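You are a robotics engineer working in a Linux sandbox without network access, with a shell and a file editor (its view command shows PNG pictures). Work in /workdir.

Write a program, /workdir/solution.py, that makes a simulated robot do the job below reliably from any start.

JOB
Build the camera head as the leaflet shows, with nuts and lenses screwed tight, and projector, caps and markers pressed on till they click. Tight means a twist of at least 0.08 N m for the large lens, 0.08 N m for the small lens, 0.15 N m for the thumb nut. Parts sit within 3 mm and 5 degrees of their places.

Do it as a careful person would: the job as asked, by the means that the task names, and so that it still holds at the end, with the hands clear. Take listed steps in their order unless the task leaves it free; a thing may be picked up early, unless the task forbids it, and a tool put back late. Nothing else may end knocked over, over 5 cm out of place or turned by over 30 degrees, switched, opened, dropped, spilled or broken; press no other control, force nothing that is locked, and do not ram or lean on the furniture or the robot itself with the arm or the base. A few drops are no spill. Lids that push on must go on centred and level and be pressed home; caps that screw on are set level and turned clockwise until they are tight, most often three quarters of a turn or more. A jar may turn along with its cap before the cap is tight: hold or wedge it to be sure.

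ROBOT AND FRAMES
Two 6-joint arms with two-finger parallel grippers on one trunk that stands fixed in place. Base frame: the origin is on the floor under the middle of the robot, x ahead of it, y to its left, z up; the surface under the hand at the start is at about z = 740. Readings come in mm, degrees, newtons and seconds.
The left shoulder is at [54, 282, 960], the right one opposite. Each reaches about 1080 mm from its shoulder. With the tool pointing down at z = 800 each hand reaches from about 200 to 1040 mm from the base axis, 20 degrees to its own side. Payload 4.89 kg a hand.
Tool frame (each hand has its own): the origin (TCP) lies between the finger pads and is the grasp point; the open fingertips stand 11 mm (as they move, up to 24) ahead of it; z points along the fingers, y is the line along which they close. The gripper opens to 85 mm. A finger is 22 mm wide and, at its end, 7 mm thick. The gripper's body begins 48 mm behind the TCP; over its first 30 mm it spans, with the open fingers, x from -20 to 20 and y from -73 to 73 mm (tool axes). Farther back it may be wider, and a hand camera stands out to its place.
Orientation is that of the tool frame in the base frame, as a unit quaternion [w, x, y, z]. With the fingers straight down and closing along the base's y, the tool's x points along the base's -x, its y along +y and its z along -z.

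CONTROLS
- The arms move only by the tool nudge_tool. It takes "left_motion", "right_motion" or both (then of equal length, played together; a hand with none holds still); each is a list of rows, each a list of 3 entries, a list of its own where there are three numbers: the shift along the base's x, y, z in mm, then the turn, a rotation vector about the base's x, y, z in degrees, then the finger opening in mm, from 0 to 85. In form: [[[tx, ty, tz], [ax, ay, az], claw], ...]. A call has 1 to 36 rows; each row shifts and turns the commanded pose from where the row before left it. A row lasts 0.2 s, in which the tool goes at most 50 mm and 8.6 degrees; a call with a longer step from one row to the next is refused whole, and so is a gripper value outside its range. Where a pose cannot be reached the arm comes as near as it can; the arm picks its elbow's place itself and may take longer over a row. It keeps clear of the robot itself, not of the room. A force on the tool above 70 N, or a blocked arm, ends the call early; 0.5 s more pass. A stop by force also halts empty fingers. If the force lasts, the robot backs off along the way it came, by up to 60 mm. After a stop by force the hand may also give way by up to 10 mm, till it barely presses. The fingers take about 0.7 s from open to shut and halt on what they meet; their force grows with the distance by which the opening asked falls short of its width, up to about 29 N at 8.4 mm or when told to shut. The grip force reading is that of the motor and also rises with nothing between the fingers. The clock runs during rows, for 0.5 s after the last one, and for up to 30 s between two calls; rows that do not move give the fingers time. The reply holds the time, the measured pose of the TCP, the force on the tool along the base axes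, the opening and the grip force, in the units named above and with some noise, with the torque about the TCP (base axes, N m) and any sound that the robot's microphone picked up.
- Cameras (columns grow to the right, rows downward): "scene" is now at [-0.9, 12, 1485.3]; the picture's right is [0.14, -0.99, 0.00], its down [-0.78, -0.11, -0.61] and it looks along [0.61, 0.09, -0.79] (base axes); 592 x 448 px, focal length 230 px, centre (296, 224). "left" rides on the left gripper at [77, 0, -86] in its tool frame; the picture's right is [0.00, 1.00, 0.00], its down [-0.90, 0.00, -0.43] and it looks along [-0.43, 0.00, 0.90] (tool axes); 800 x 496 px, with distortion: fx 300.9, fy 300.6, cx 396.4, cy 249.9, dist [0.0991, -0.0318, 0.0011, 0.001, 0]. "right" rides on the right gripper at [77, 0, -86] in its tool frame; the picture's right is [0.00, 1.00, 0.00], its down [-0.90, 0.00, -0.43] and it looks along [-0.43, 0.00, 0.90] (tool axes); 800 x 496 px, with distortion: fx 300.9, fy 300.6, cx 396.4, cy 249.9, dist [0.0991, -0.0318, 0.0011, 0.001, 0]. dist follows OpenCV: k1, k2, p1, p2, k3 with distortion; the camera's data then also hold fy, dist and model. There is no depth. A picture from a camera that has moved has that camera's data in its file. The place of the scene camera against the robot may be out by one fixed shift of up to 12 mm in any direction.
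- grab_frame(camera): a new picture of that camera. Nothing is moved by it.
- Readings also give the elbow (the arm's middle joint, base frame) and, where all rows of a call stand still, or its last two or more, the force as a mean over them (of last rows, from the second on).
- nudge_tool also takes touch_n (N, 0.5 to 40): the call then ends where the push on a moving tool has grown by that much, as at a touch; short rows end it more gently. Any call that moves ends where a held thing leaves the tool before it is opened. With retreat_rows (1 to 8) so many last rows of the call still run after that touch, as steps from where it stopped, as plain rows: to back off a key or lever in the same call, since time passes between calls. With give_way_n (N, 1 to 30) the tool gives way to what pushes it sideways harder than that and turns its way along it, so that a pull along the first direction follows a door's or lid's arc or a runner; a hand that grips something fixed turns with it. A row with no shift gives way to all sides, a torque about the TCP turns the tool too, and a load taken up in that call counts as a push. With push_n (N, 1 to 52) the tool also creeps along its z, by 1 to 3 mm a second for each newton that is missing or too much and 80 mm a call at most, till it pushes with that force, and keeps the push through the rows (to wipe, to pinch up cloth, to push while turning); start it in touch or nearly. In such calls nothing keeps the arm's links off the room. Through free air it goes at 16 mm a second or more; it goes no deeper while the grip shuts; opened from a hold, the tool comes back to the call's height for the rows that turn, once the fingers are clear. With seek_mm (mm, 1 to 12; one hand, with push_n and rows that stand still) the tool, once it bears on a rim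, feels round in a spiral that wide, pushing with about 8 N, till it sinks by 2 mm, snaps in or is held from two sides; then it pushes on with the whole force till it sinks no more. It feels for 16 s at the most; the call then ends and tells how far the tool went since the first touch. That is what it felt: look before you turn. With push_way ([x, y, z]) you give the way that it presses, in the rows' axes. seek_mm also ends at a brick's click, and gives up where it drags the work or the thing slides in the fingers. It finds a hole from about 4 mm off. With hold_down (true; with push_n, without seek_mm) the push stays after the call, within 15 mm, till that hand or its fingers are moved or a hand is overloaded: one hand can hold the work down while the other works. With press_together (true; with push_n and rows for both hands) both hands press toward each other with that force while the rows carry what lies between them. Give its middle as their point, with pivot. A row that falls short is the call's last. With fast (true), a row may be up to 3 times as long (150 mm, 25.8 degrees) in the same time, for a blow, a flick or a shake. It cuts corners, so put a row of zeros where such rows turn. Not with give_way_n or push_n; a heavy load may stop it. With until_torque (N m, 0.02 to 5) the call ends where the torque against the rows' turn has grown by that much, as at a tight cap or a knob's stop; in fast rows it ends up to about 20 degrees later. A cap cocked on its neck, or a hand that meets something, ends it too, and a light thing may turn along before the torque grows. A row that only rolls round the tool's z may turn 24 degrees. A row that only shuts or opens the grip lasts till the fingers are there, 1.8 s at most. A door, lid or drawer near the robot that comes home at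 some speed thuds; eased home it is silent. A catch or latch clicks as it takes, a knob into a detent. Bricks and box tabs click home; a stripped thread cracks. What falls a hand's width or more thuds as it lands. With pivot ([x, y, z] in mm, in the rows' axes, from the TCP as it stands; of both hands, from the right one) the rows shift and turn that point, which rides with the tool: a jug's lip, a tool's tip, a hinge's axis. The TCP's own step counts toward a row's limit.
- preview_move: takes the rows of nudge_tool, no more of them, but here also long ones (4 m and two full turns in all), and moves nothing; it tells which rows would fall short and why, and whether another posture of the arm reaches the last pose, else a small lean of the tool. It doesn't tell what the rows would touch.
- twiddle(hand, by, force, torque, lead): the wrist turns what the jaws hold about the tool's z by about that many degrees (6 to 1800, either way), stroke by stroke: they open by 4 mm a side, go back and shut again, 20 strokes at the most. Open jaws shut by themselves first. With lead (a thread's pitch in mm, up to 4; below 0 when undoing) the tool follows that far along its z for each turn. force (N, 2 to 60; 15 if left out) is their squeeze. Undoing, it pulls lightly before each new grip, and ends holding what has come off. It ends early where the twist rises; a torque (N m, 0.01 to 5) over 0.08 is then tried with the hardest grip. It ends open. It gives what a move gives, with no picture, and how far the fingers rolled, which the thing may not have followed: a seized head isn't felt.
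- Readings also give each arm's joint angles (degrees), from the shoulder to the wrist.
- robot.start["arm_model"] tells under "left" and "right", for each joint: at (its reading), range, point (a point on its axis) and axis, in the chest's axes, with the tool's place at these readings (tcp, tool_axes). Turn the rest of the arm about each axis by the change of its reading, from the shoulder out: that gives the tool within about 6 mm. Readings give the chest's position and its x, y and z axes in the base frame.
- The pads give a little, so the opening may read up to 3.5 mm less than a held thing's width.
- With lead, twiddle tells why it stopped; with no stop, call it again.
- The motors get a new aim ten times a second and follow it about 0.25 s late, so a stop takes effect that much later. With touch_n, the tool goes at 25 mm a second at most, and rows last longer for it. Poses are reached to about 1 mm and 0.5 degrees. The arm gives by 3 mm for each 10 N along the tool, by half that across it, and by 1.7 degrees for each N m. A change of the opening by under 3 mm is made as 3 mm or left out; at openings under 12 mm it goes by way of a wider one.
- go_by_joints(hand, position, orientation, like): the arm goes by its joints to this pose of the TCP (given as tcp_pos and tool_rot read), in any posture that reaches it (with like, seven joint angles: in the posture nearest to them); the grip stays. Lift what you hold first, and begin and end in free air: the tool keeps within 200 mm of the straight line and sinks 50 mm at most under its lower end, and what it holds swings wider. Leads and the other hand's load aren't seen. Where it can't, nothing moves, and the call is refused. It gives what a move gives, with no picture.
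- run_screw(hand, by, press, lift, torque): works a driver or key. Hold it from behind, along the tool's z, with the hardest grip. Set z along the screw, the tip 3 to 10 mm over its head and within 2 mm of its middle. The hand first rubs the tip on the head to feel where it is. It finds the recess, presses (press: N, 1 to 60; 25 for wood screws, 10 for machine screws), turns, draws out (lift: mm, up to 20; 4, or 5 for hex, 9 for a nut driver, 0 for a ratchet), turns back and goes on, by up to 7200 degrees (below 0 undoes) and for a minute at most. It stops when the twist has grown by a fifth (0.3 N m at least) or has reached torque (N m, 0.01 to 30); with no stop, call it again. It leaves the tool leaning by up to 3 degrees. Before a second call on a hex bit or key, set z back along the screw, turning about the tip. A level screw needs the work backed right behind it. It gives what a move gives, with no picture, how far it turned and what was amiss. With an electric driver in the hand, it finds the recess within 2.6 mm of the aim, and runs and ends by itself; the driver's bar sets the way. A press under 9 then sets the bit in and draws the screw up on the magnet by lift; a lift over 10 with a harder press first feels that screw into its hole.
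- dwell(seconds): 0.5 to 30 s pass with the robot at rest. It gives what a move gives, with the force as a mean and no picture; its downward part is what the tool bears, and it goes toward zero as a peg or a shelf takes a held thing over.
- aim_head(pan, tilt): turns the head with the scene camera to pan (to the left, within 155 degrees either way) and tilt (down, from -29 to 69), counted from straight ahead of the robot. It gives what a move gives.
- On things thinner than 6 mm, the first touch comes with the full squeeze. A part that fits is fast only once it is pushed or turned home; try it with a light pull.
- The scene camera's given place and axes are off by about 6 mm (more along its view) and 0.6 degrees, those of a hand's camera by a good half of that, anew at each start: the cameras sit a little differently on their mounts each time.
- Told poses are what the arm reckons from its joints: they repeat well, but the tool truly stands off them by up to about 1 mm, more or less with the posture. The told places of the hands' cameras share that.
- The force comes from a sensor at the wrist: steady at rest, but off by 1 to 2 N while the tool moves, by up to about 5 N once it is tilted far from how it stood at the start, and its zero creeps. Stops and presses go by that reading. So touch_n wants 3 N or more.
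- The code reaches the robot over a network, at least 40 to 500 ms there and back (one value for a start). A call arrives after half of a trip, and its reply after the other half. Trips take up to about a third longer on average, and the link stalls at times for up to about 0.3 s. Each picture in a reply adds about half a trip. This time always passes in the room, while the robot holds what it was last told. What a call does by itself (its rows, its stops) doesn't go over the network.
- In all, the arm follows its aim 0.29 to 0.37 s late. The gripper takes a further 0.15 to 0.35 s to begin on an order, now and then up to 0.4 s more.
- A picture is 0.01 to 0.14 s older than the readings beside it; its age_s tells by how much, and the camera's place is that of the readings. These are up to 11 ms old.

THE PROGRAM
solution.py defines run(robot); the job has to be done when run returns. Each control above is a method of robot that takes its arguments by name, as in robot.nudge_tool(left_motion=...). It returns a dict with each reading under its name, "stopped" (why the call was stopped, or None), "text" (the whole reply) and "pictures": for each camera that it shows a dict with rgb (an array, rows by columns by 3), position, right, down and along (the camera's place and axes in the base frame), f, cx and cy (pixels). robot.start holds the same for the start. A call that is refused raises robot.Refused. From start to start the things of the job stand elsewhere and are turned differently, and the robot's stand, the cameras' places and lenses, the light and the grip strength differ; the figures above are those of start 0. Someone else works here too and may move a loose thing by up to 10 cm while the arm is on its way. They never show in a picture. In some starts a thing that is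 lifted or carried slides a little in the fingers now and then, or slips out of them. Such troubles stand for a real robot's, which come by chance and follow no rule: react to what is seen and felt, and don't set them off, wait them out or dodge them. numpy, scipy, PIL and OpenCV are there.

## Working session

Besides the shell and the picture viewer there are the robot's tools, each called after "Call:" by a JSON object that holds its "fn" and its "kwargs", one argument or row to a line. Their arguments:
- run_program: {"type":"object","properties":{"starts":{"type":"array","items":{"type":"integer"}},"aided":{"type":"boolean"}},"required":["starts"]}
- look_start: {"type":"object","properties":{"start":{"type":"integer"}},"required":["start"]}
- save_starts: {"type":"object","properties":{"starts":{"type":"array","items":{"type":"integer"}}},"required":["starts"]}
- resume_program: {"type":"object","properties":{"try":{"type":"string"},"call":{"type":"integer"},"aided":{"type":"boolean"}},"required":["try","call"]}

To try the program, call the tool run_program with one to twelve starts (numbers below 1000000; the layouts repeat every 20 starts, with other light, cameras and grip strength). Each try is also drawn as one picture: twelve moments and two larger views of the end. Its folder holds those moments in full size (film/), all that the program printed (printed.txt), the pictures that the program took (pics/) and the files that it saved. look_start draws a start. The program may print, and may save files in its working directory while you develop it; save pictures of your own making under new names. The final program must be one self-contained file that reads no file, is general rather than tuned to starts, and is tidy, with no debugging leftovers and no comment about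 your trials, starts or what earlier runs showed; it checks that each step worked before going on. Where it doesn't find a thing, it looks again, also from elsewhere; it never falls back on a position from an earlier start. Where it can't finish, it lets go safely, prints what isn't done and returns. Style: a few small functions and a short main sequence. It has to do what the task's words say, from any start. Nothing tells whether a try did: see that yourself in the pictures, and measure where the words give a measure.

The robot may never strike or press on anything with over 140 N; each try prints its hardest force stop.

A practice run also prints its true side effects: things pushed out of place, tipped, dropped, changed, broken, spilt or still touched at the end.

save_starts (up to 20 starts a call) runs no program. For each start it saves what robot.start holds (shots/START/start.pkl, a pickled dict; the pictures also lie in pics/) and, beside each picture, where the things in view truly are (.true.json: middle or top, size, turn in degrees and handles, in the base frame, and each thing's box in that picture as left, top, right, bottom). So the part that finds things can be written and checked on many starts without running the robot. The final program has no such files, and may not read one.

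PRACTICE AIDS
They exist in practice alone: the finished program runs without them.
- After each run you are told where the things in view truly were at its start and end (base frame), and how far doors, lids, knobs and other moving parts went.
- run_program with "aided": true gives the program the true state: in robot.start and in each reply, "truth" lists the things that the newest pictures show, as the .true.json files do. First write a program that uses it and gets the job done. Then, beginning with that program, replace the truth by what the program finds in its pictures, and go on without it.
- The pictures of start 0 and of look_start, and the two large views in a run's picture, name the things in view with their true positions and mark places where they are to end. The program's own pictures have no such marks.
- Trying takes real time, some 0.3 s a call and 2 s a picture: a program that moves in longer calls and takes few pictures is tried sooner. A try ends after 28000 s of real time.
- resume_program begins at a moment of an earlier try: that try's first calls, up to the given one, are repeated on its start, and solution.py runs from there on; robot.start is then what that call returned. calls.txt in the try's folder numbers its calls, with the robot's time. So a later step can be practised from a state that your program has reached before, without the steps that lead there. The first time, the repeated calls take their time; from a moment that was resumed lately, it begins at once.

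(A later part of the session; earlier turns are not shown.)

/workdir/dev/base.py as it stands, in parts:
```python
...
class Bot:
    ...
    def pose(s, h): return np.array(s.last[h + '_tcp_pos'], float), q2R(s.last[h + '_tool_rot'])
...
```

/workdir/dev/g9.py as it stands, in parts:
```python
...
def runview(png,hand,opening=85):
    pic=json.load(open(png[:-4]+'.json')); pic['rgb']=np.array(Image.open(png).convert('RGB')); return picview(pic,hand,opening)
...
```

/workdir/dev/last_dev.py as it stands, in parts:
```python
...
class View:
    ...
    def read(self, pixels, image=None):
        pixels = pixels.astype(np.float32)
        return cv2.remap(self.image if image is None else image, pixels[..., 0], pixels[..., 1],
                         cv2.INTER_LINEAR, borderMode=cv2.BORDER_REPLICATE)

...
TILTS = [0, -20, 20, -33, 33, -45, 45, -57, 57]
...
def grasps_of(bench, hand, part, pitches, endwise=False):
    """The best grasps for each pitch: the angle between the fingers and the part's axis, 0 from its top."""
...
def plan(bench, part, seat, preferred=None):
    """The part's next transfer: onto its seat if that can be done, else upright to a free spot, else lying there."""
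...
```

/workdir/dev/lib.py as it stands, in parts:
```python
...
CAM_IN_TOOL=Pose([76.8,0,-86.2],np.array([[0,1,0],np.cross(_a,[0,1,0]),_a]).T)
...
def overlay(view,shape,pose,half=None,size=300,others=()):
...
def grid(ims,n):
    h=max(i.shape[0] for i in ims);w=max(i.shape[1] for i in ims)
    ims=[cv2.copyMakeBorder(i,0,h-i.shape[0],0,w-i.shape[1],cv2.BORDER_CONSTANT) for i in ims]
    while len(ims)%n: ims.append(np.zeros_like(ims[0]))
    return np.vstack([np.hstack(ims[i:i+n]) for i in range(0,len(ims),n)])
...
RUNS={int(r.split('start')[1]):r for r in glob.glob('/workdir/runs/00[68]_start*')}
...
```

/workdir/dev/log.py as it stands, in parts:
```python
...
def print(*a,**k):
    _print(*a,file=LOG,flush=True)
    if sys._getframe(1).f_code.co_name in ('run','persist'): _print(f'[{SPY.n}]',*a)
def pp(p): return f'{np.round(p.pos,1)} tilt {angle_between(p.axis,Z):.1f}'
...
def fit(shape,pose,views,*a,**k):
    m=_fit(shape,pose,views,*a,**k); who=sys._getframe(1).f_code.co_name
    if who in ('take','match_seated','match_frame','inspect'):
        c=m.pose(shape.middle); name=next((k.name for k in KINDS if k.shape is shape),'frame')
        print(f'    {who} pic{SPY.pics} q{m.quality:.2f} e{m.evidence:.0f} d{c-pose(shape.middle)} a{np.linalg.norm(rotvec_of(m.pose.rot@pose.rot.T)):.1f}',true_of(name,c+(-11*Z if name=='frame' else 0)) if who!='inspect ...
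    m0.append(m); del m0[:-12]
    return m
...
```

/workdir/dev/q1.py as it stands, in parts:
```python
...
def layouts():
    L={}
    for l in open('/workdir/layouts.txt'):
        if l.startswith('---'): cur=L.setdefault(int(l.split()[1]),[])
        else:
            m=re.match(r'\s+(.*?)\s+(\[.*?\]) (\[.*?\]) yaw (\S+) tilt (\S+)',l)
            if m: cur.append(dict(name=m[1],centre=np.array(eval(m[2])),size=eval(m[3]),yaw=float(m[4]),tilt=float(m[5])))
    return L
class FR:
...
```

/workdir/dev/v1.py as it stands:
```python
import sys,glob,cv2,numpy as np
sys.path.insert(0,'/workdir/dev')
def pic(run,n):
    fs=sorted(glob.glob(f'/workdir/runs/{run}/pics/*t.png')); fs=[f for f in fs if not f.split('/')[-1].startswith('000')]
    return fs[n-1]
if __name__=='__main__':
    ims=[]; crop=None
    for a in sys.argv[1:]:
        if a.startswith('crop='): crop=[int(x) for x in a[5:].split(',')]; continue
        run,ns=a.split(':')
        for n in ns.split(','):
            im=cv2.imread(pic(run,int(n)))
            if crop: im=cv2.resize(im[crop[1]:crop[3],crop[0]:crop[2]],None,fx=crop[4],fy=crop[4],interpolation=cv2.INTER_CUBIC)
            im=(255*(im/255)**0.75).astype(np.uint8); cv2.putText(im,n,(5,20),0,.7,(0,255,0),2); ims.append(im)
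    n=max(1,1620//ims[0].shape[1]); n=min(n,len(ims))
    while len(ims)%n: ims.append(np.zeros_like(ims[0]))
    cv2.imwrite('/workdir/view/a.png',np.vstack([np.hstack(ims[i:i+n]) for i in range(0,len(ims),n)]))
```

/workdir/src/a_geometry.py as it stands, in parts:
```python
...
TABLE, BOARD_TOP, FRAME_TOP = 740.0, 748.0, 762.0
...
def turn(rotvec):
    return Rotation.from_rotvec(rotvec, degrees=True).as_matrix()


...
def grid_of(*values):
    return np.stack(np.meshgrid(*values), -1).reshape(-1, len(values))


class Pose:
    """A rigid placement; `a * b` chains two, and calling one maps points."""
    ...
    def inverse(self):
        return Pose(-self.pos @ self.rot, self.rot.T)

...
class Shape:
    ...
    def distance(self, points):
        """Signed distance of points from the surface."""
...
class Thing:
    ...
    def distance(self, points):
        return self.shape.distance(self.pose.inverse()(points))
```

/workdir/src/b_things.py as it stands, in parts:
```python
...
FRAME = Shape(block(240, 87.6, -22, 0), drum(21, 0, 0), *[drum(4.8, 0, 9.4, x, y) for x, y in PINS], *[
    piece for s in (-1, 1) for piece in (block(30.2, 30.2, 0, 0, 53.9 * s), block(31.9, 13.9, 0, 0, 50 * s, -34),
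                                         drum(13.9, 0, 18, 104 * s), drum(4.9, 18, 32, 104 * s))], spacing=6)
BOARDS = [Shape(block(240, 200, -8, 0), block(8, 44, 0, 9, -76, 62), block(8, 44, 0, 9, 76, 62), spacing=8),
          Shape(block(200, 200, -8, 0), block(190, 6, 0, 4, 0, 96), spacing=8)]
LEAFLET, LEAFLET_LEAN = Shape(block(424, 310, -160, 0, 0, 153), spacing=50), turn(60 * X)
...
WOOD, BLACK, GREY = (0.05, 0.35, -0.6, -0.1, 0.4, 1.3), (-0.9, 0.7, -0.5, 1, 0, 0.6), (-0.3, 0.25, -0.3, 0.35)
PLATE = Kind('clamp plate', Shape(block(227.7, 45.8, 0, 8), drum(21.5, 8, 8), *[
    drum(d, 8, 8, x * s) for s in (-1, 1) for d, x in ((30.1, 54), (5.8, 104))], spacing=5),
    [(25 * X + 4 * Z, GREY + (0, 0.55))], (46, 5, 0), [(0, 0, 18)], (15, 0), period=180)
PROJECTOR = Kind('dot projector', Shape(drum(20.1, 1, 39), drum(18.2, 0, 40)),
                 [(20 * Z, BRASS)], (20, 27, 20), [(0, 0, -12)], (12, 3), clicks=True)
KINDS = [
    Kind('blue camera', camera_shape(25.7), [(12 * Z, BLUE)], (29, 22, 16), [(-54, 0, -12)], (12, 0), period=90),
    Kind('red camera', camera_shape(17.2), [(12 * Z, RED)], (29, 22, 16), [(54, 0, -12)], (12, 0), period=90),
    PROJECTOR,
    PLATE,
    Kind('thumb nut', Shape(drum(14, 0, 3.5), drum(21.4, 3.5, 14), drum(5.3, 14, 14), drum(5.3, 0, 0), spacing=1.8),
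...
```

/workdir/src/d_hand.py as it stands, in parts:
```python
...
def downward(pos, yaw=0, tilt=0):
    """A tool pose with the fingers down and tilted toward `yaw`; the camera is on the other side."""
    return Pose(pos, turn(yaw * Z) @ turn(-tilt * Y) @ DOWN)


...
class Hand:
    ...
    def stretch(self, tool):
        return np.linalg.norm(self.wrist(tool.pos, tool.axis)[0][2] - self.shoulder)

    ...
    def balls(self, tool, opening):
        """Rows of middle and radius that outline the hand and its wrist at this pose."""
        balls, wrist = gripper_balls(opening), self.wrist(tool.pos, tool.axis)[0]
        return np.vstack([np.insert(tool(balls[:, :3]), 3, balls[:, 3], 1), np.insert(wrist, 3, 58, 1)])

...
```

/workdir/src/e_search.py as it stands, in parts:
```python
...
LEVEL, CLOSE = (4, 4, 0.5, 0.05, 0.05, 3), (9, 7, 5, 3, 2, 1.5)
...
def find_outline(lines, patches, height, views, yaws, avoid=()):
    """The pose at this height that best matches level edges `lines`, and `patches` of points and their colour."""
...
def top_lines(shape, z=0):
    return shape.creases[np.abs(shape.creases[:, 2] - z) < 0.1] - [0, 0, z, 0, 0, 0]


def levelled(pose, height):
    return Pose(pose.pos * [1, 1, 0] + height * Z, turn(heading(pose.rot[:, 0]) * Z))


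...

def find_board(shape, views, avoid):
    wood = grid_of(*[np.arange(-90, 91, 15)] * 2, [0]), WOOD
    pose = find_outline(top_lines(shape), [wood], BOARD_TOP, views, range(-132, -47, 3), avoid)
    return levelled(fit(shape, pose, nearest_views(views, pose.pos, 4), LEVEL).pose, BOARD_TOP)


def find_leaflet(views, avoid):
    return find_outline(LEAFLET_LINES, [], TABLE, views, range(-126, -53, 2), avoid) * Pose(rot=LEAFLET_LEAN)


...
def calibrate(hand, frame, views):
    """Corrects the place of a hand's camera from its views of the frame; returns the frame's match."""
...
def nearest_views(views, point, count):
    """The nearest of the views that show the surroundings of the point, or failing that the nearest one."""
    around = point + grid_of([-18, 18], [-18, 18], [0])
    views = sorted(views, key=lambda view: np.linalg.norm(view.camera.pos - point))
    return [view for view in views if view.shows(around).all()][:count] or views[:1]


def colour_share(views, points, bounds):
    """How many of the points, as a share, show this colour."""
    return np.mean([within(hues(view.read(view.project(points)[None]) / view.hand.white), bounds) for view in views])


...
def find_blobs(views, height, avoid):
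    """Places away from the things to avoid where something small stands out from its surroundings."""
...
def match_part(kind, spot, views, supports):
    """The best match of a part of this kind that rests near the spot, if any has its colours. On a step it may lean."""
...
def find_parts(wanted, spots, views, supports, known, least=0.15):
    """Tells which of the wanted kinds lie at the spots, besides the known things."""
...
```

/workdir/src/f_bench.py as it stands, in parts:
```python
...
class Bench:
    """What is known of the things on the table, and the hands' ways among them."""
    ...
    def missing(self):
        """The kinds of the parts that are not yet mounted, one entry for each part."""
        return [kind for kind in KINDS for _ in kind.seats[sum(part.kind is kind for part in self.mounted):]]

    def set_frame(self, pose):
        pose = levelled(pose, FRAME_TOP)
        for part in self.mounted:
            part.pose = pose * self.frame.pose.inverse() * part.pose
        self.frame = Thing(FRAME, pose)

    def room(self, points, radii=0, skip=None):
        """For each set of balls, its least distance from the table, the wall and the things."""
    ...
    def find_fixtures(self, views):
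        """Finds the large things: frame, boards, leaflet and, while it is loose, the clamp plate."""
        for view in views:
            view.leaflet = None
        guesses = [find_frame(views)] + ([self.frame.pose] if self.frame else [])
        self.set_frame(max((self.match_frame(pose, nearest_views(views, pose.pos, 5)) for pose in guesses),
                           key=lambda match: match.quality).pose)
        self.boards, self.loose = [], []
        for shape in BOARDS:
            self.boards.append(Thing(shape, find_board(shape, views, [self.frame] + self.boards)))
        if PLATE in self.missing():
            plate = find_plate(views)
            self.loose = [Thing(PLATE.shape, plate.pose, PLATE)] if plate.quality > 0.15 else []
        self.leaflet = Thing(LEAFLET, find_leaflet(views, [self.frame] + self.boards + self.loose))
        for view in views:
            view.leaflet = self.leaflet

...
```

```bash
cd /workdir && cat > dev/s1.py <<'EOF'
"""replay of the first survey of a run; caches mounts and fixtures"""
from lib import *
from g9 import runview
from v1 import pic
from q1 import layouts, FR
import os
def load(run, fresh=False):
    n=int(run.split('start')[1])
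    b=Bench(FR(0)); R,Lh=b.hands
    views=[runview(pic(run,i),R if i<=5 else Lh) for i in range(1,15)]
    close=[runview(pic(run,i),Lh if i<=18 else R) for i in range(15,23)]
    for h in b.hands: h.bracket=CAM_IN_TOOL; h.white=np.median([np.median(v.image[:280],(0,1)) for v in views if v.hand is h],0); h.opening=85
    for v in views+close: v.tool=v.told*CAM_IN_TOOL.inverse()
    f=f'/workdir/dev/cache/{run}.pkl'
    P=lambda p:(p.pos,p.rot)
    if os.path.exists(f) and not fresh:
        d=pickle.load(open(f,'rb'))
        for h,m in zip(b.hands,d['mounts']): h.mount=Pose(*m)
        b.frame=Thing(FRAME,Pose(*d['frame'])); b.leaflet=Thing(LEAFLET,Pose(*d['leaflet']))
        b.boards=[Thing(s,Pose(*p)) for s,p in zip(BOARDS,d['boards'])]; b.loose=[Thing(PLATE.shape,Pose(*p),PLATE) for p in d['plate']]
    else:
        b.find_fixtures(views)
        for v in close: v.leaflet=b.leaflet
        for h in b.hands[::-1]:
            m=calibrate(h,b.frame.pose,[v for v in views+close if v.hand is h]); b.set_frame(m.pose)
        b.find_fixtures(views)
        os.makedirs('/workdir/dev/cache',exist_ok=True)
        pickle.dump(dict(mounts=[P(h.mount) for h in b.hands],frame=P(b.frame.pose),leaflet=P(b.leaflet.pose),boards=[P(t.pose) for t in b.boards],plate=[P(t.pose) for t in b.loose]),open(f,'wb'))
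    for v in views+close: v.leaflet=b.leaflet
    st=[thing.pose(thing.shape.skin) for thing in b.things]; b.area=Delaunay(np.vstack([s[s[:,2]<FRAME_TOP,:2] for s in st]))
    return b,views,close
def truth(run):
    n=int(run.split('start')[1])%20; out=[]
    T=layouts()[n]
    if n in RUNS: T=T+[dict(t,centre=np.array(t['centre'],float)) for t in pickle.load(open(RUNS[n]+'/truth.pkl','rb'))]
    for t in T:
        k=[k for k in KINDS if k.name==t['name'] and k is not PLATE]
        if k and not any(np.linalg.norm(t['centre']-o[1])<6 for o in out): out.append((k[0],t['centre'],t['tilt']))
    return out
ALLRUNS=sorted(r.split('/')[-1] for r in glob.glob('/workdir/runs/0[2-9]*_start*')+glob.glob('/workdir/runs/019*') if len(glob.glob(r+'/pics/*t.png'))>24 and 'survey call 4' in open(r+'/log.txt').read())
if __name__=='__main__':
    for run in sys.argv[1:] or ALLRUNS:
        t0=time.time(); b,views,close=load(run); T=truth(run)
        spots=find_blobs(views,TABLE+10,[b.frame,b.leaflet]+b.loose)
        print(run,len(T),len(spots),f'{time.time()-t0:.0f}s','no blob:',[(k.name,c,round(min(np.linalg.norm((s-c)[:2]) for s in spots))) for k,c,t in T if min(np.linalg.norm((s-c)[:2]) for s in spots)>15],flush=True)
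EOF
cd dev && timeout 570 python3 s1.py
```

```text
019_start0 12 30 43s no blob: []
019_start4 12 26 41s no blob: []
019_start7 12 25 40s no blob: []
019_start9 12 27 41s no blob: []
022_start12 12 25 41s no blob: []
022_start14 12 25 41s no blob: []
022_start21 12 27 41s no blob: []
022_start23 12 24 42s no blob: []
022_start26 12 26 41s no blob: []
022_start28 12 25 41s no blob: []
022_start30 12 30 42s no blob: []
022_start31 12 24 41s no blob: []
022_start35 12 26 39s no blob: []
```

```bash
cd /workdir/dev && cat > s2.py <<'EOF'
from s1 import *
for run in sys.argv[1:] or ALLRUNS:
    b,views,close=load(run); T=truth(run); V=views+close
    spots=find_blobs(views,TABLE+10,[b.frame,b.leaflet]+b.loose); out=[]
    for k,c,t in T:
        spot=min(spots,key=lambda s:np.linalg.norm((s-c)[:2]))
        cl=nearest_views(V,spot,3); around=spot+grid_of(*[np.arange(-18,19,3)]*2,[0])
        share=colour_share(cl,around,k.colours[0][1])
        m=match_part(k,spot,cl,b.boards)
        nm=''.join(w[:2] for w in k.name.split())
        if m is None or share<0.08 or m.quality<0.24 or np.linalg.norm(m.pose(k.shape.middle)-c)>5:
            out.append(f'{nm} {c} share {share:.2f} '+('NONE' if m is None else f'q{m.quality:.2f} e{m.evidence:.0f} d{np.linalg.norm(m.pose(k.shape.middle)-c):.0f}'))
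    print(run,' | '.join(out),flush=True)
EOF
(timeout 570 python3 s1.py 022_start36 022_start37 022_start38 &  timeout 570 python3 s2.py 019_start0 019_start4 019_start7 019_start9 022_start12 022_start14 022_start21 022_start23 022_start26 022_start28 022_start30 022_start31 022_start35; wait); timeout 200 python3 s2.py 022_start36 022_start37 022_start38
```

```text
019_start0 
019_start4 
019_start7 
019_start9 
022_start12 trma [ 700. -163.  756.] share 0.39 q0.34 e18 d10
022_start14 
022_start36 12 30 42s no blob: []
022_start21 
022_start23 trma [ 589. -209.  748.] share 0.23 q0.22 e9 d2
022_start26 
022_start28 
022_start30 
022_start31 trma [715.  69. 749.] share 0.43 q0.23 e10 d2
022_start37 12 25 40s no blob: []
022_start35 
022_start38 12 21 40s no blob: []
022_start36 
022_start37 dopr [952. 180. 750.] share 0.71 q0.33 e23 d6
022_start38 
```

```bash
cd /workdir && grep -v "match_frame\|nudge" runs/022_start30/log.txt | cut -c1-520 | head -50; grep -A18 -e "--- 10$" layouts.txt
```

```text
  calib left q0.72 [687.9  47.  762. ] tilt 0.0 mount [-0.9  0.9  2.6] [ 0.2  0.4 -0.3]
  calib right q0.74 [688.2  47.4 762. ] tilt 0.0 mount [-0.5 -2.7 -1.1] [-0.  -0.2  0.1]
  survey call 47 t 92 frame [687.9  46.9 762. ] tilt 0.0 missing ['dot projector']
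     clamp plate [ 740. -258.  761.] 0 | red camera [867. 349. 760.] 0 | blue camera [847. 250. 761.] 0 | small lens [597. -62. 756.] 0 | large lens [527. 111. 760.] 0 | small lens cap [696. 451. 747.] 7 | thumb nut [598. 131. 748.] 0 | large lens cap [615. 394. 753.] 0 | tracking marker [788. -98. 749.] 85 | tracking marker [509. -63. 748.] 85 | thumb nut [607.  -8. 747.] 0 | tracking marker [763.  93. 749.] 85
== blue camera [-54.   0. -12.] call 47 t 92 cpu 126
    match q0.62 e98
    inspect pic24 q0.62 e98 d[0.2 0.3 0.2] a0.3 
    inspect pic24 q0.62 e97 d[ 0.  -0.   0.1] a0.2 
  inspected left [847.1 250.2 760.7] tilt 0 TRUE d[-0.1 -0.2 -0.7] tilt 0
  take call 52 pitch 0 open 45 cost 0.0 grip [ 0.   0.  39.3]
    take pic25 q0.51 e65 d[ 0.  -0.2 -0.1] a0.8 TRUE d[-0.1 -0.  -0.7] tilt 0
    grip pic26 q0.49 best0.53 d[-0.3 -0.   0.1] a0.1 w28.8 TRUE d[ 0.3 -0.3 -0. ] tilt 0
    grip pic27 q0.49 best0.51 d[-0.1  0.   0.1] a0.0 w28.8 TRUE d[-0.1 -0.3  0. ] tilt 0
    lowered to -0.0 off [0.1 0. ] at [685.8 101.2 750. ]
    match_seated pic29 q0.58 e68 d[-0.5 -0.1  0.1] a0.2 TRUE d[ 0.7 -0.  -0.6] tilt 0
== red camera [ 54.   0. -12.] call 71 t 172 cpu 128
    match q0.67 e103
    inspect pic31 q0.67 e103 d[ 0.1  0.3 -0.1] a2.6 
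    inspect pic31 q0.67 e103 d[ 0. -0. -0.] a0.1 
  inspected left [866.8 349.2 760.4] tilt 0 TRUE d[ 0.2 -0.2 -0.4] tilt 0
  take call 75 pitch 0 open 45 cost 0.0 grip [-0.   0.  39.3]
    take pic32 q0.63 e81 d[ 0.1  0.1 -0.1] a0.6 TRUE d[ 0.1 -0.4 -0.3] tilt 0
    grip pic33 q0.50 best0.53 d[-0.5 -0.   0.1] a0.3 w29.3 TRUE d[-0.7  0.3 -0.2] tilt 0
    grip pic34 q0.52 best0.53 d[-0.1  0.   0.1] a0.1 w29.3 TRUE d[-0.2  0.3  0.4] tilt 0
    lowered to -0.3 off [ 0.6 -0. ] at [690.3  -6.7 750. ]
    match_seated pic36 q0.63 e72 d[-0.4 -0.2 -0.2] a0.5 TRUE d[ 0.1 -0.2 -0.3] tilt 0
== dot projector [  0.   0. -12.] call 94 t 216 cpu 130
no dot projector was found; looking again
  survey call 125 t 257 frame [687.9  46.8 762. ] tilt 0.0 missing ['dot projector']
     clamp plate [ 740. -259.  761.] 0 | large lens [527. 111. 760.] 0 | small lens [597. -62. 756.] 0 | small lens cap [697. 451. 745.] 0 | thumb nut [607.  -9. 747.] 0 | thumb nut [598. 131. 747.] 0 | large lens cap [615. 394. 753.] 0 | tracking marker [788. -98. 749.] 85 | tracking marker [509. -63. 749.] 85 | tracking marker [764.  93. 748.] 85
== dot projector [  0.   0. -12.] call 125 t 257 cpu 204
no dot projector was found; looking again
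  survey call 155 t 326 frame [688.1  46.8 762. ] tilt 0.0 missing ['dot projector']
     clamp plate [ 740. -259.  761.] 0 | large lens [527. 111. 760.] 0 | small lens [597. -62. 756.] 0 | small lens cap [696. 451. 745.] 0 | thumb nut [607.  -9. 747.] 0 | thumb nut [598. 130. 747.] 0 | large lens cap [615. 396. 753.] 0 | tracking marker [788. -98. 748.] 85 | tracking marker [508. -62. 748.] 85 | tracking marker [764.  93. 748.] 85
== dot projector [  0.   0. -12.] call 155 t 326 cpu 277
no dot projector was found; looking again
  survey call 185 t 394 frame [688.   46.9 762. ] tilt 0.0 missing ['dot projector']
     clamp plate [ 740. -259.  761.] 0 | large lens [527. 111. 760.] 0 | small lens [597. -62. 756.] 0 | small lens cap [696. 451. 745.] 0 | thumb nut [607.  -9. 747.] 0 | large lens cap [615. 394. 753.] 0 | thumb nut [598. 131. 747.] 0 | tracking marker [788. -98. 748.] 85 | tracking marker [509. -63. 749.] 85 | tracking marker [763.  93. 748.] 85
== dot projector [  0.   0. -12.] call 185 t 394 cpu 343
no dot projector was found; looking again
  survey call 215 t 463 frame [688.2  46.8 762. ] tilt 0.0 missing ['tracking marker', 'dot projector']
     clamp plate [ 740. -259.  761.] 0 | large lens [528. 111. 760.] 0 | small lens [597. -62. 756.] 0 | large lens cap [695. 448. 749.] 161 | thumb nut [607.  -9. 747.] 0 | thumb nut [598. 130. 747.] 0 | tracking marker [788. -98. 748.] 85 | small lens cap [755.  94. 755.] 90 | tracking marker [508. -62. 748.] 85
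== dot projector [  0.   0. -12.] call 215 t 463 cpu 414
no dot projector was found; looking again
  survey call 245 t 533 frame [687.8  47.  762. ] tilt 0.0 missing ['dot projector']
     clamp plate [ 740. -258.  762.] 0 | large lens [527. 111. 760.] 0 | small lens [597. -62. 756.] 0 | thumb nut [607.  -9. 747.] 0 | small lens cap [696. 451. 745.] 0 | large lens cap [615. 394. 753.] 0 | thumb nut [598. 131. 747.] 0 | tracking marker [788. -98. 749.] 85 | tracking marker [763.  93. 748.] 85 | tracking marker [508. -62. 748.] 85
== dot projector [  0.   0. -12.] call 245 t 533 cpu 482
no dot projector was found; looking again
  survey call 275 t 600 frame [688.   46.8 762. ] tilt 0.0 missing ['dot projector']
     clamp plate [ 740. -259.  761.] 0 | large lens [527. 111. 760.] 0 | small lens [597. -62. 756.] 0 | small lens cap [696. 451. 746.] 0 | thumb nut [607.  -9. 747.] 0 | thumb nut [598. 130. 747.] 0 | tracking marker [788. -98. 748.] 85 | large lens cap [615. 394. 753.] 0 | tracking marker [509. -63. 749.] 85 | tracking marker [764.  93. 748.] 85
--- 10
  blue camera        [847.0, 250.0, 760.0] [29.0, 29.0, 41.0] yaw -116.0 tilt 0 [740.0, 781.0]
  camera head frame  [688.0, 47.0, 767.0] [240.0, 88.0, 55.0] yaw -88.0 tilt 0 [740.0, 795.0]
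  clamp plate        [740.0, -259.0, 761.0] [228.0, 46.0, 8.0] yaw -86.0 tilt 0 [757.0, 765.0]
  dot projector      [724.0, 233.0, 758.0] [20.0, 20.0, 40.0] yaw 70.0 tilt 90 [748.0, 768.0]
  large lens         [528.0, 111.0, 760.0] [34.0, 34.0, 40.0] yaw -111.0 tilt 0 [740.0, 780.0]
  large lens cap     [616.0, 394.0, 751.0] [38.0, 38.0, 11.0] yaw -139.0 tilt 17 [738.0, 764.0]
  parts board        [678.0, -263.0, 748.0] [240.0, 200.0, 17.0] yaw -86.0 tilt 0 [740.0, 757.0]
  parts board        [680.0, 285.0, 746.0] [200.0, 200.0, 12.0] yaw -90.0 tilt 0 [740.0, 752.0]
  red camera         [867.0, 349.0, 760.0] [29.0, 29.0, 41.0] yaw 5.0 tilt 0 [740.0, 781.0]
  small lens         [597.0, -62.0, 756.0] [28.0, 28.0, 32.0] yaw -148.0 tilt 0 [740.0, 772.0]
  small lens cap     [697.0, 451.0, 745.0] [32.0, 32.0, 11.0] yaw 43.0 tilt 0 [740.0, 751.0]
  thumb nut          [599.0, 131.0, 747.0] [22.0, 22.0, 14.0] yaw -46.0 tilt 0 [740.0, 754.0]
  thumb nut          [607.0, -9.0, 747.0] [22.0, 22.0, 14.0] yaw 117.0 tilt 0 [740.0, 754.0]
  tracking marker    [509.0, -63.0, 748.0] [19.0, 19.0, 45.0] yaw -134.0 tilt 85 [737.0, 760.0]
  tracking marker    [764.0, 93.0, 748.0] [19.0, 19.0, 45.0] yaw 179.0 tilt 85 [737.0, 760.0]
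  tracking marker    [788.0, -98.0, 748.0] [19.0, 19.0, 45.0] yaw 72.0 tilt 85 [737.0, 760.0]
--- 11
  blue camera        [698.0, 215.0, 760.0] [29.0, 29.0, 41.0] yaw 84.0 tilt 0 [740.0, 781.0]
```

```bash
cd /workdir/dev && cat > s3.py <<'EOF'
from s1 import *
for run in sys.argv[1:] or ALLRUNS:
    b,views,close=load(run); T=truth(run); V=views+close
    print([pp(t.pose) for t in b.boards])
    spots=find_blobs(views,TABLE+10,[b.frame,b.leaflet]+b.loose); out=[]
    for k,c,t in T:
        if k is not PROJECTOR: continue
        spot=min(spots,key=lambda s:np.linalg.norm((s-c)[:2]))
        cl=nearest_views(V,spot,3)
        m=match_part(k,spot,cl,b.boards); part=Thing(k.shape,m.pose,k)
        core = part.pose(0.7 * part.shape.skin + 0.3 * part.shape.middle)
        print(spot,m.quality,m.evidence,part.middle,[round(float(t.distance(core).min()),1) for t in b.things])
        ims=[overlay(v,k.shape,m.pose,half=60) for v in cl]+[overlay(v,b.boards[1].shape,b.boards[1].pose,size=400) for v in nearest_views(views,b.boards[1].pose.pos,3)]
        cv2.imwrite('../view/a.png',grid(ims,3))
EOF
python3 s3.py 022_start30
```

```text
['[679.23 305.36 748.  ] yaw -89.75 axis [0. 0. 1.]', '[ 676.44 -243.57  748.  ] yaw -85.86 axis [0. 0. 1.]']
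[722. 234. 750.] 0.5437065342610639 45.40596867271554 [723.73042619 233.05413506 757.88054846] [53.9, 95.5, -3.5, 360.4, 365.8]
```

View /workdir/view/a.png

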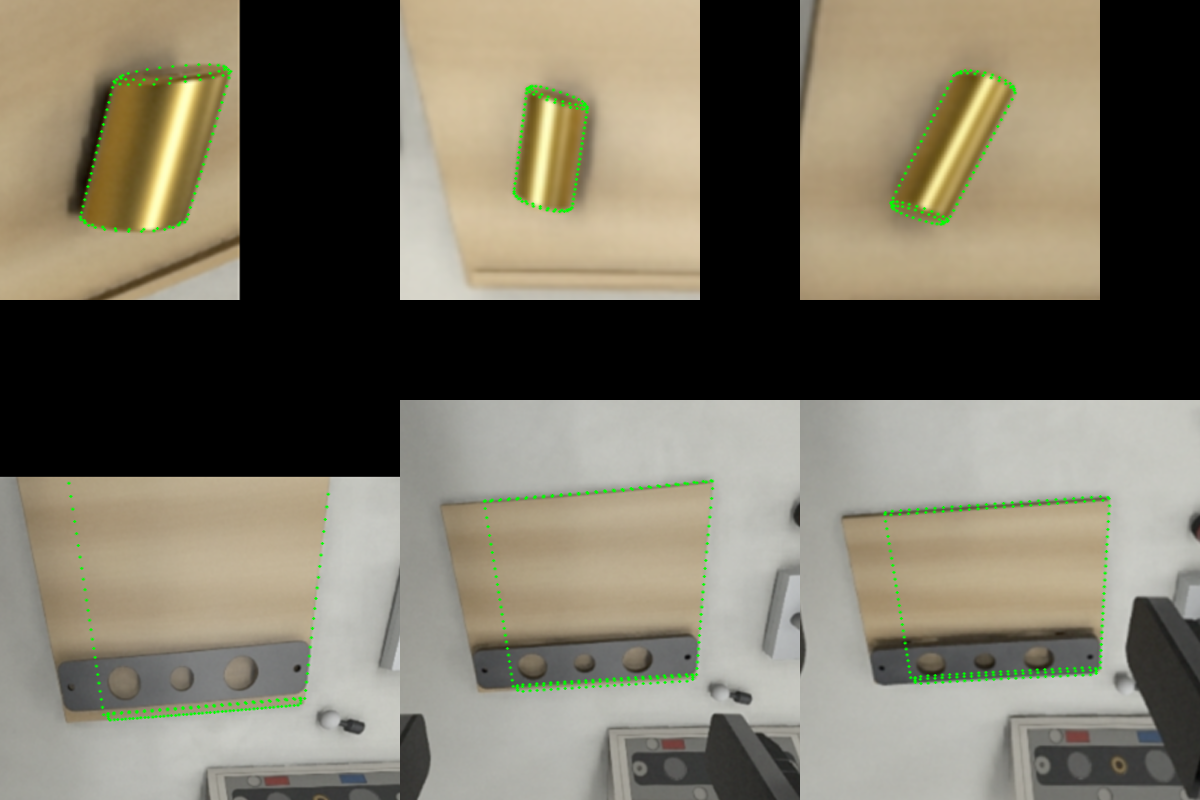

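```bash
cd /workdir && python3 - <<'EOF'
import re
p='src/e_search.py'; s=open(p).read()
old=s[s.index("def find_board("):s.index("def find_leaflet")]
new='''def find_boards(views, avoid):
    """The two boards. They are so alike that both ways of telling them apart are tried."""
    def find(shape, others):
        wood = grid_of(*[np.arange(-90, 91, 15)] * 2, [0]), WOOD
        pose = find_outline(top_lines(shape), [wood], BOARD_TOP, views, range(-132, -47, 3), avoid + others)
        match = fit(shape, pose, nearest_views(views, pose.pos, 4), LEVEL)
        board = Thing(shape, levelled(match.pose, BOARD_TOP))
        quality[board] = match.quality
        return board

    quality = {}
    first = find(BOARDS[0], [])
    pairs = [[large, find(BOARDS[1], [large])] for large in (first, find(BOARDS[0], [first]))]
    return max(pairs, key=lambda pair: sum(quality[board] for board in pair))


'''
s=s.replace(old,new); open(p,'w').write(s)
p='src/f_bench.py'; s=open(p).read()
s=s.replace('''        self.boards, self.loose = [], []
        for shape in BOARDS:
            self.boards.append(Thing(shape, find_board(shape, views, [self.frame] + self.boards)))
''','''        self.boards, self.loose = find_boards(views, [self.frame]), []
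''')
open(p,'w').write(s)
EOF
cd dev && cat > s4.py <<'EOF'
from s1 import *
import lib
L=layouts()
_f=lib.fit; Q=[]
def f(*a,**k):
    m=_f(*a,**k); Q.append(round(float(m.quality),2)); return m
lib.fit=f
for run in sys.argv[1:] or ALLRUNS:
    b,views,close=load(run); T=sorted([t for t in L[int(run.split('start')[1])%20] if 'board' in t['name']],key=lambda t:-t['size'][0])
    for v in views: v.leaflet=None
    del Q[:]; t0=time.time(); new=lib.find_boards(views,[b.frame])
    print(run,'old',[round(np.linalg.norm((x.pose.pos-t['centre'])[:2])) for x,t in zip(b.boards,T)],'new',[round(np.linalg.norm((x.pose.pos-t['centre'])[:2])) for x,t in zip(new,T)],Q,f'{time.time()-t0:.1f}s',flush=True)
EOF
timeout 570 python3 s4.py
```

```text
019_start0 old [0, 0] new [0, 0] [0.27, 0.19, 0.63, 0.43] 5.3s
019_start4 old [1, 0] new [1, 0] [0.27, 0.23, 0.64, 0.39] 4.5s
019_start7 old [2, 1] new [2, 1] [0.28, 0.24, 0.54, 0.39] 4.3s
019_start9 old [1, 1] new [1, 1] [0.28, 0.15, 0.57, 0.4] 4.2s
022_start12 old [1, 1] new [1, 1] [0.3, 0.27, 0.63, 0.44] 4.8s
022_start14 old [2, 1] new [2, 1] [0.18, 0.21, 0.49, 0.25] 4.2s
022_start21 old [1, 1] new [1, 1] [0.27, 0.24, 0.52, 0.41] 4.1s
022_start23 old [0, 1] new [0, 1] [0.27, 0.16, 0.54, 0.35] 4.3s
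022_start26 old [1, 1] new [1, 1] [0.28, 0.27, 0.52, 0.41] 4.9s
022_start28 old [1, 1] new [1, 1] [0.29, 0.27, 0.61, 0.39] 4.3s
022_start30 old [568, 529] new [0, 1] [0.27, 0.31, 0.4, 0.62] 4.2s
022_start31 old [1, 1] new [1, 1] [0.24, 0.15, 0.58, 0.27] 4.7s
022_start35 old [1, 1] new [1, 1] [0.25, 0.17, 0.57, 0.36] 4.5s
022_start36 old [1, 2] new [1, 2] [0.27, 0.25, 0.48, 0.31] 4.2s
022_start37 old [2] new [2] [0.27, 0.16, 0.51, 0.27] 4.2s
022_start38 old [1, 2] new [1, 2] [0.24, 0.28, 0.57, 0.3] 4.1s
```

```bash
cd /workdir/dev && rm cache/022_start30.pkl && cat > s5.py <<'EOF'
from s1 import *
import lib
run='022_start36'
b,views,close=load(run)
spots=find_blobs(views,TABLE+10,[b.frame,b.leaflet]+b.loose)
f='/tmp/s5.pkl'
if not os.path.exists(f):
    found=find_parts([k for k in b.missing() if k is not PLATE],spots,views+close,b.boards,b.things)
    pickle.dump([(p.kind.name,p.pose.pos,p.pose.rot) for p in found],open(f,'wb'))
K={k.name:k for k in KINDS}
b.loose+=[Thing(K[n].shape,Pose(p,r),K[n]) for n,p,r in pickle.load(open(f,'rb'))]
print(pp(b.leaflet.pose))
p=[p for p in b.loose if p.kind is PROJECTOR][0]
print(pp(p.pose), b.leaflet.distance(p.pose(p.shape.skin)).min())
for flip in (0,1):
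    if flip: p.pose=p.pose*Pose(40*Z,turn(180*Y))
    for h in b.hands:
        for g in grasps_of(b,h,p,TILTS+[60,-60,90,-90,120,-120,135,-135,147,-147]): print(flip,h.side,g.pitch,round(g.cost,1),g.opening,round(h.stretch(p.pose*g.grip.inverse())))
        for g in grasps_of(b,h,p,[90,-90],True): print(flip,h.side,'end',g.pitch,round(g.cost,1),g.opening)
    try: t=plan(b,p,PROJECTOR.seats[0]); print(t.cost,t.grasp.pitch,pp(t.goal))
    except Trouble as e: print(e)
h=b.hands[1]
for yaw in range(-90,91,30):
    print(yaw,[(t,round(h.stretch(downward(p.middle+12*Z,yaw,t))),round(h.stretch(downward(p.middle+82*Z,yaw,t))),round(float(b.room(*(lambda B:(B[:,:3],B[:,3]))(h.balls(downward(p.middle+20*Z,yaw,t),36)),p)))) for t in (20,30,40,50,60)])
EOF
python3 s5.py; python3 v1.py 022_start36:9,10
```

```text
[1021.  -71.  740.] yaw -86.00 axis [-0.864 -0.06   0.5  ]
[1107.54  217.32  750.01] yaw -59.43 axis [-0.508  0.862 -0.   ] 65.5189512140995
the dot projector is out of reach
the dot projector is out of reach
-90 [(20, 934, 939, 5), (30, 931, 935, 5), (40, 930, 932, 5), (50, 930, 931, 4), (60, 934, 932, -18)]
-60 [(20, 895, 899, 5), (30, 874, 876, 5), (40, 859, 858, 5), (50, 849, 845, 4), (60, 849, 841, -18)]
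-30 [(20, 872, 875, 5), (30, 842, 843, 5), (40, 821, 818, 5), (50, 809, 802, 4), (60, 808, 797, -18)]
0 [(20, 869, 872, 5), (30, 840, 839, 5), (40, 818, 815, 5), (50, 806, 799, 4), (60, 804, 793, -18)]
30 [(20, 887, 890, 5), (30, 865, 865, 3), (40, 850, 847, -1), (50, 844, 838, -5), (60, 848, 838, -18)]
60 [(20, 921, 925, -14), (30, 912, 914, -19), (40, 907, 907, -26), (50, 906, 903, -36), (60, 911, 905, -38)]
90 [(20, 964, 969, -51), (30, 974, 978, -62), (40, 985, 988, -69), (50, 997, 998, -72), (60, 1010, 1010, -70)]
```

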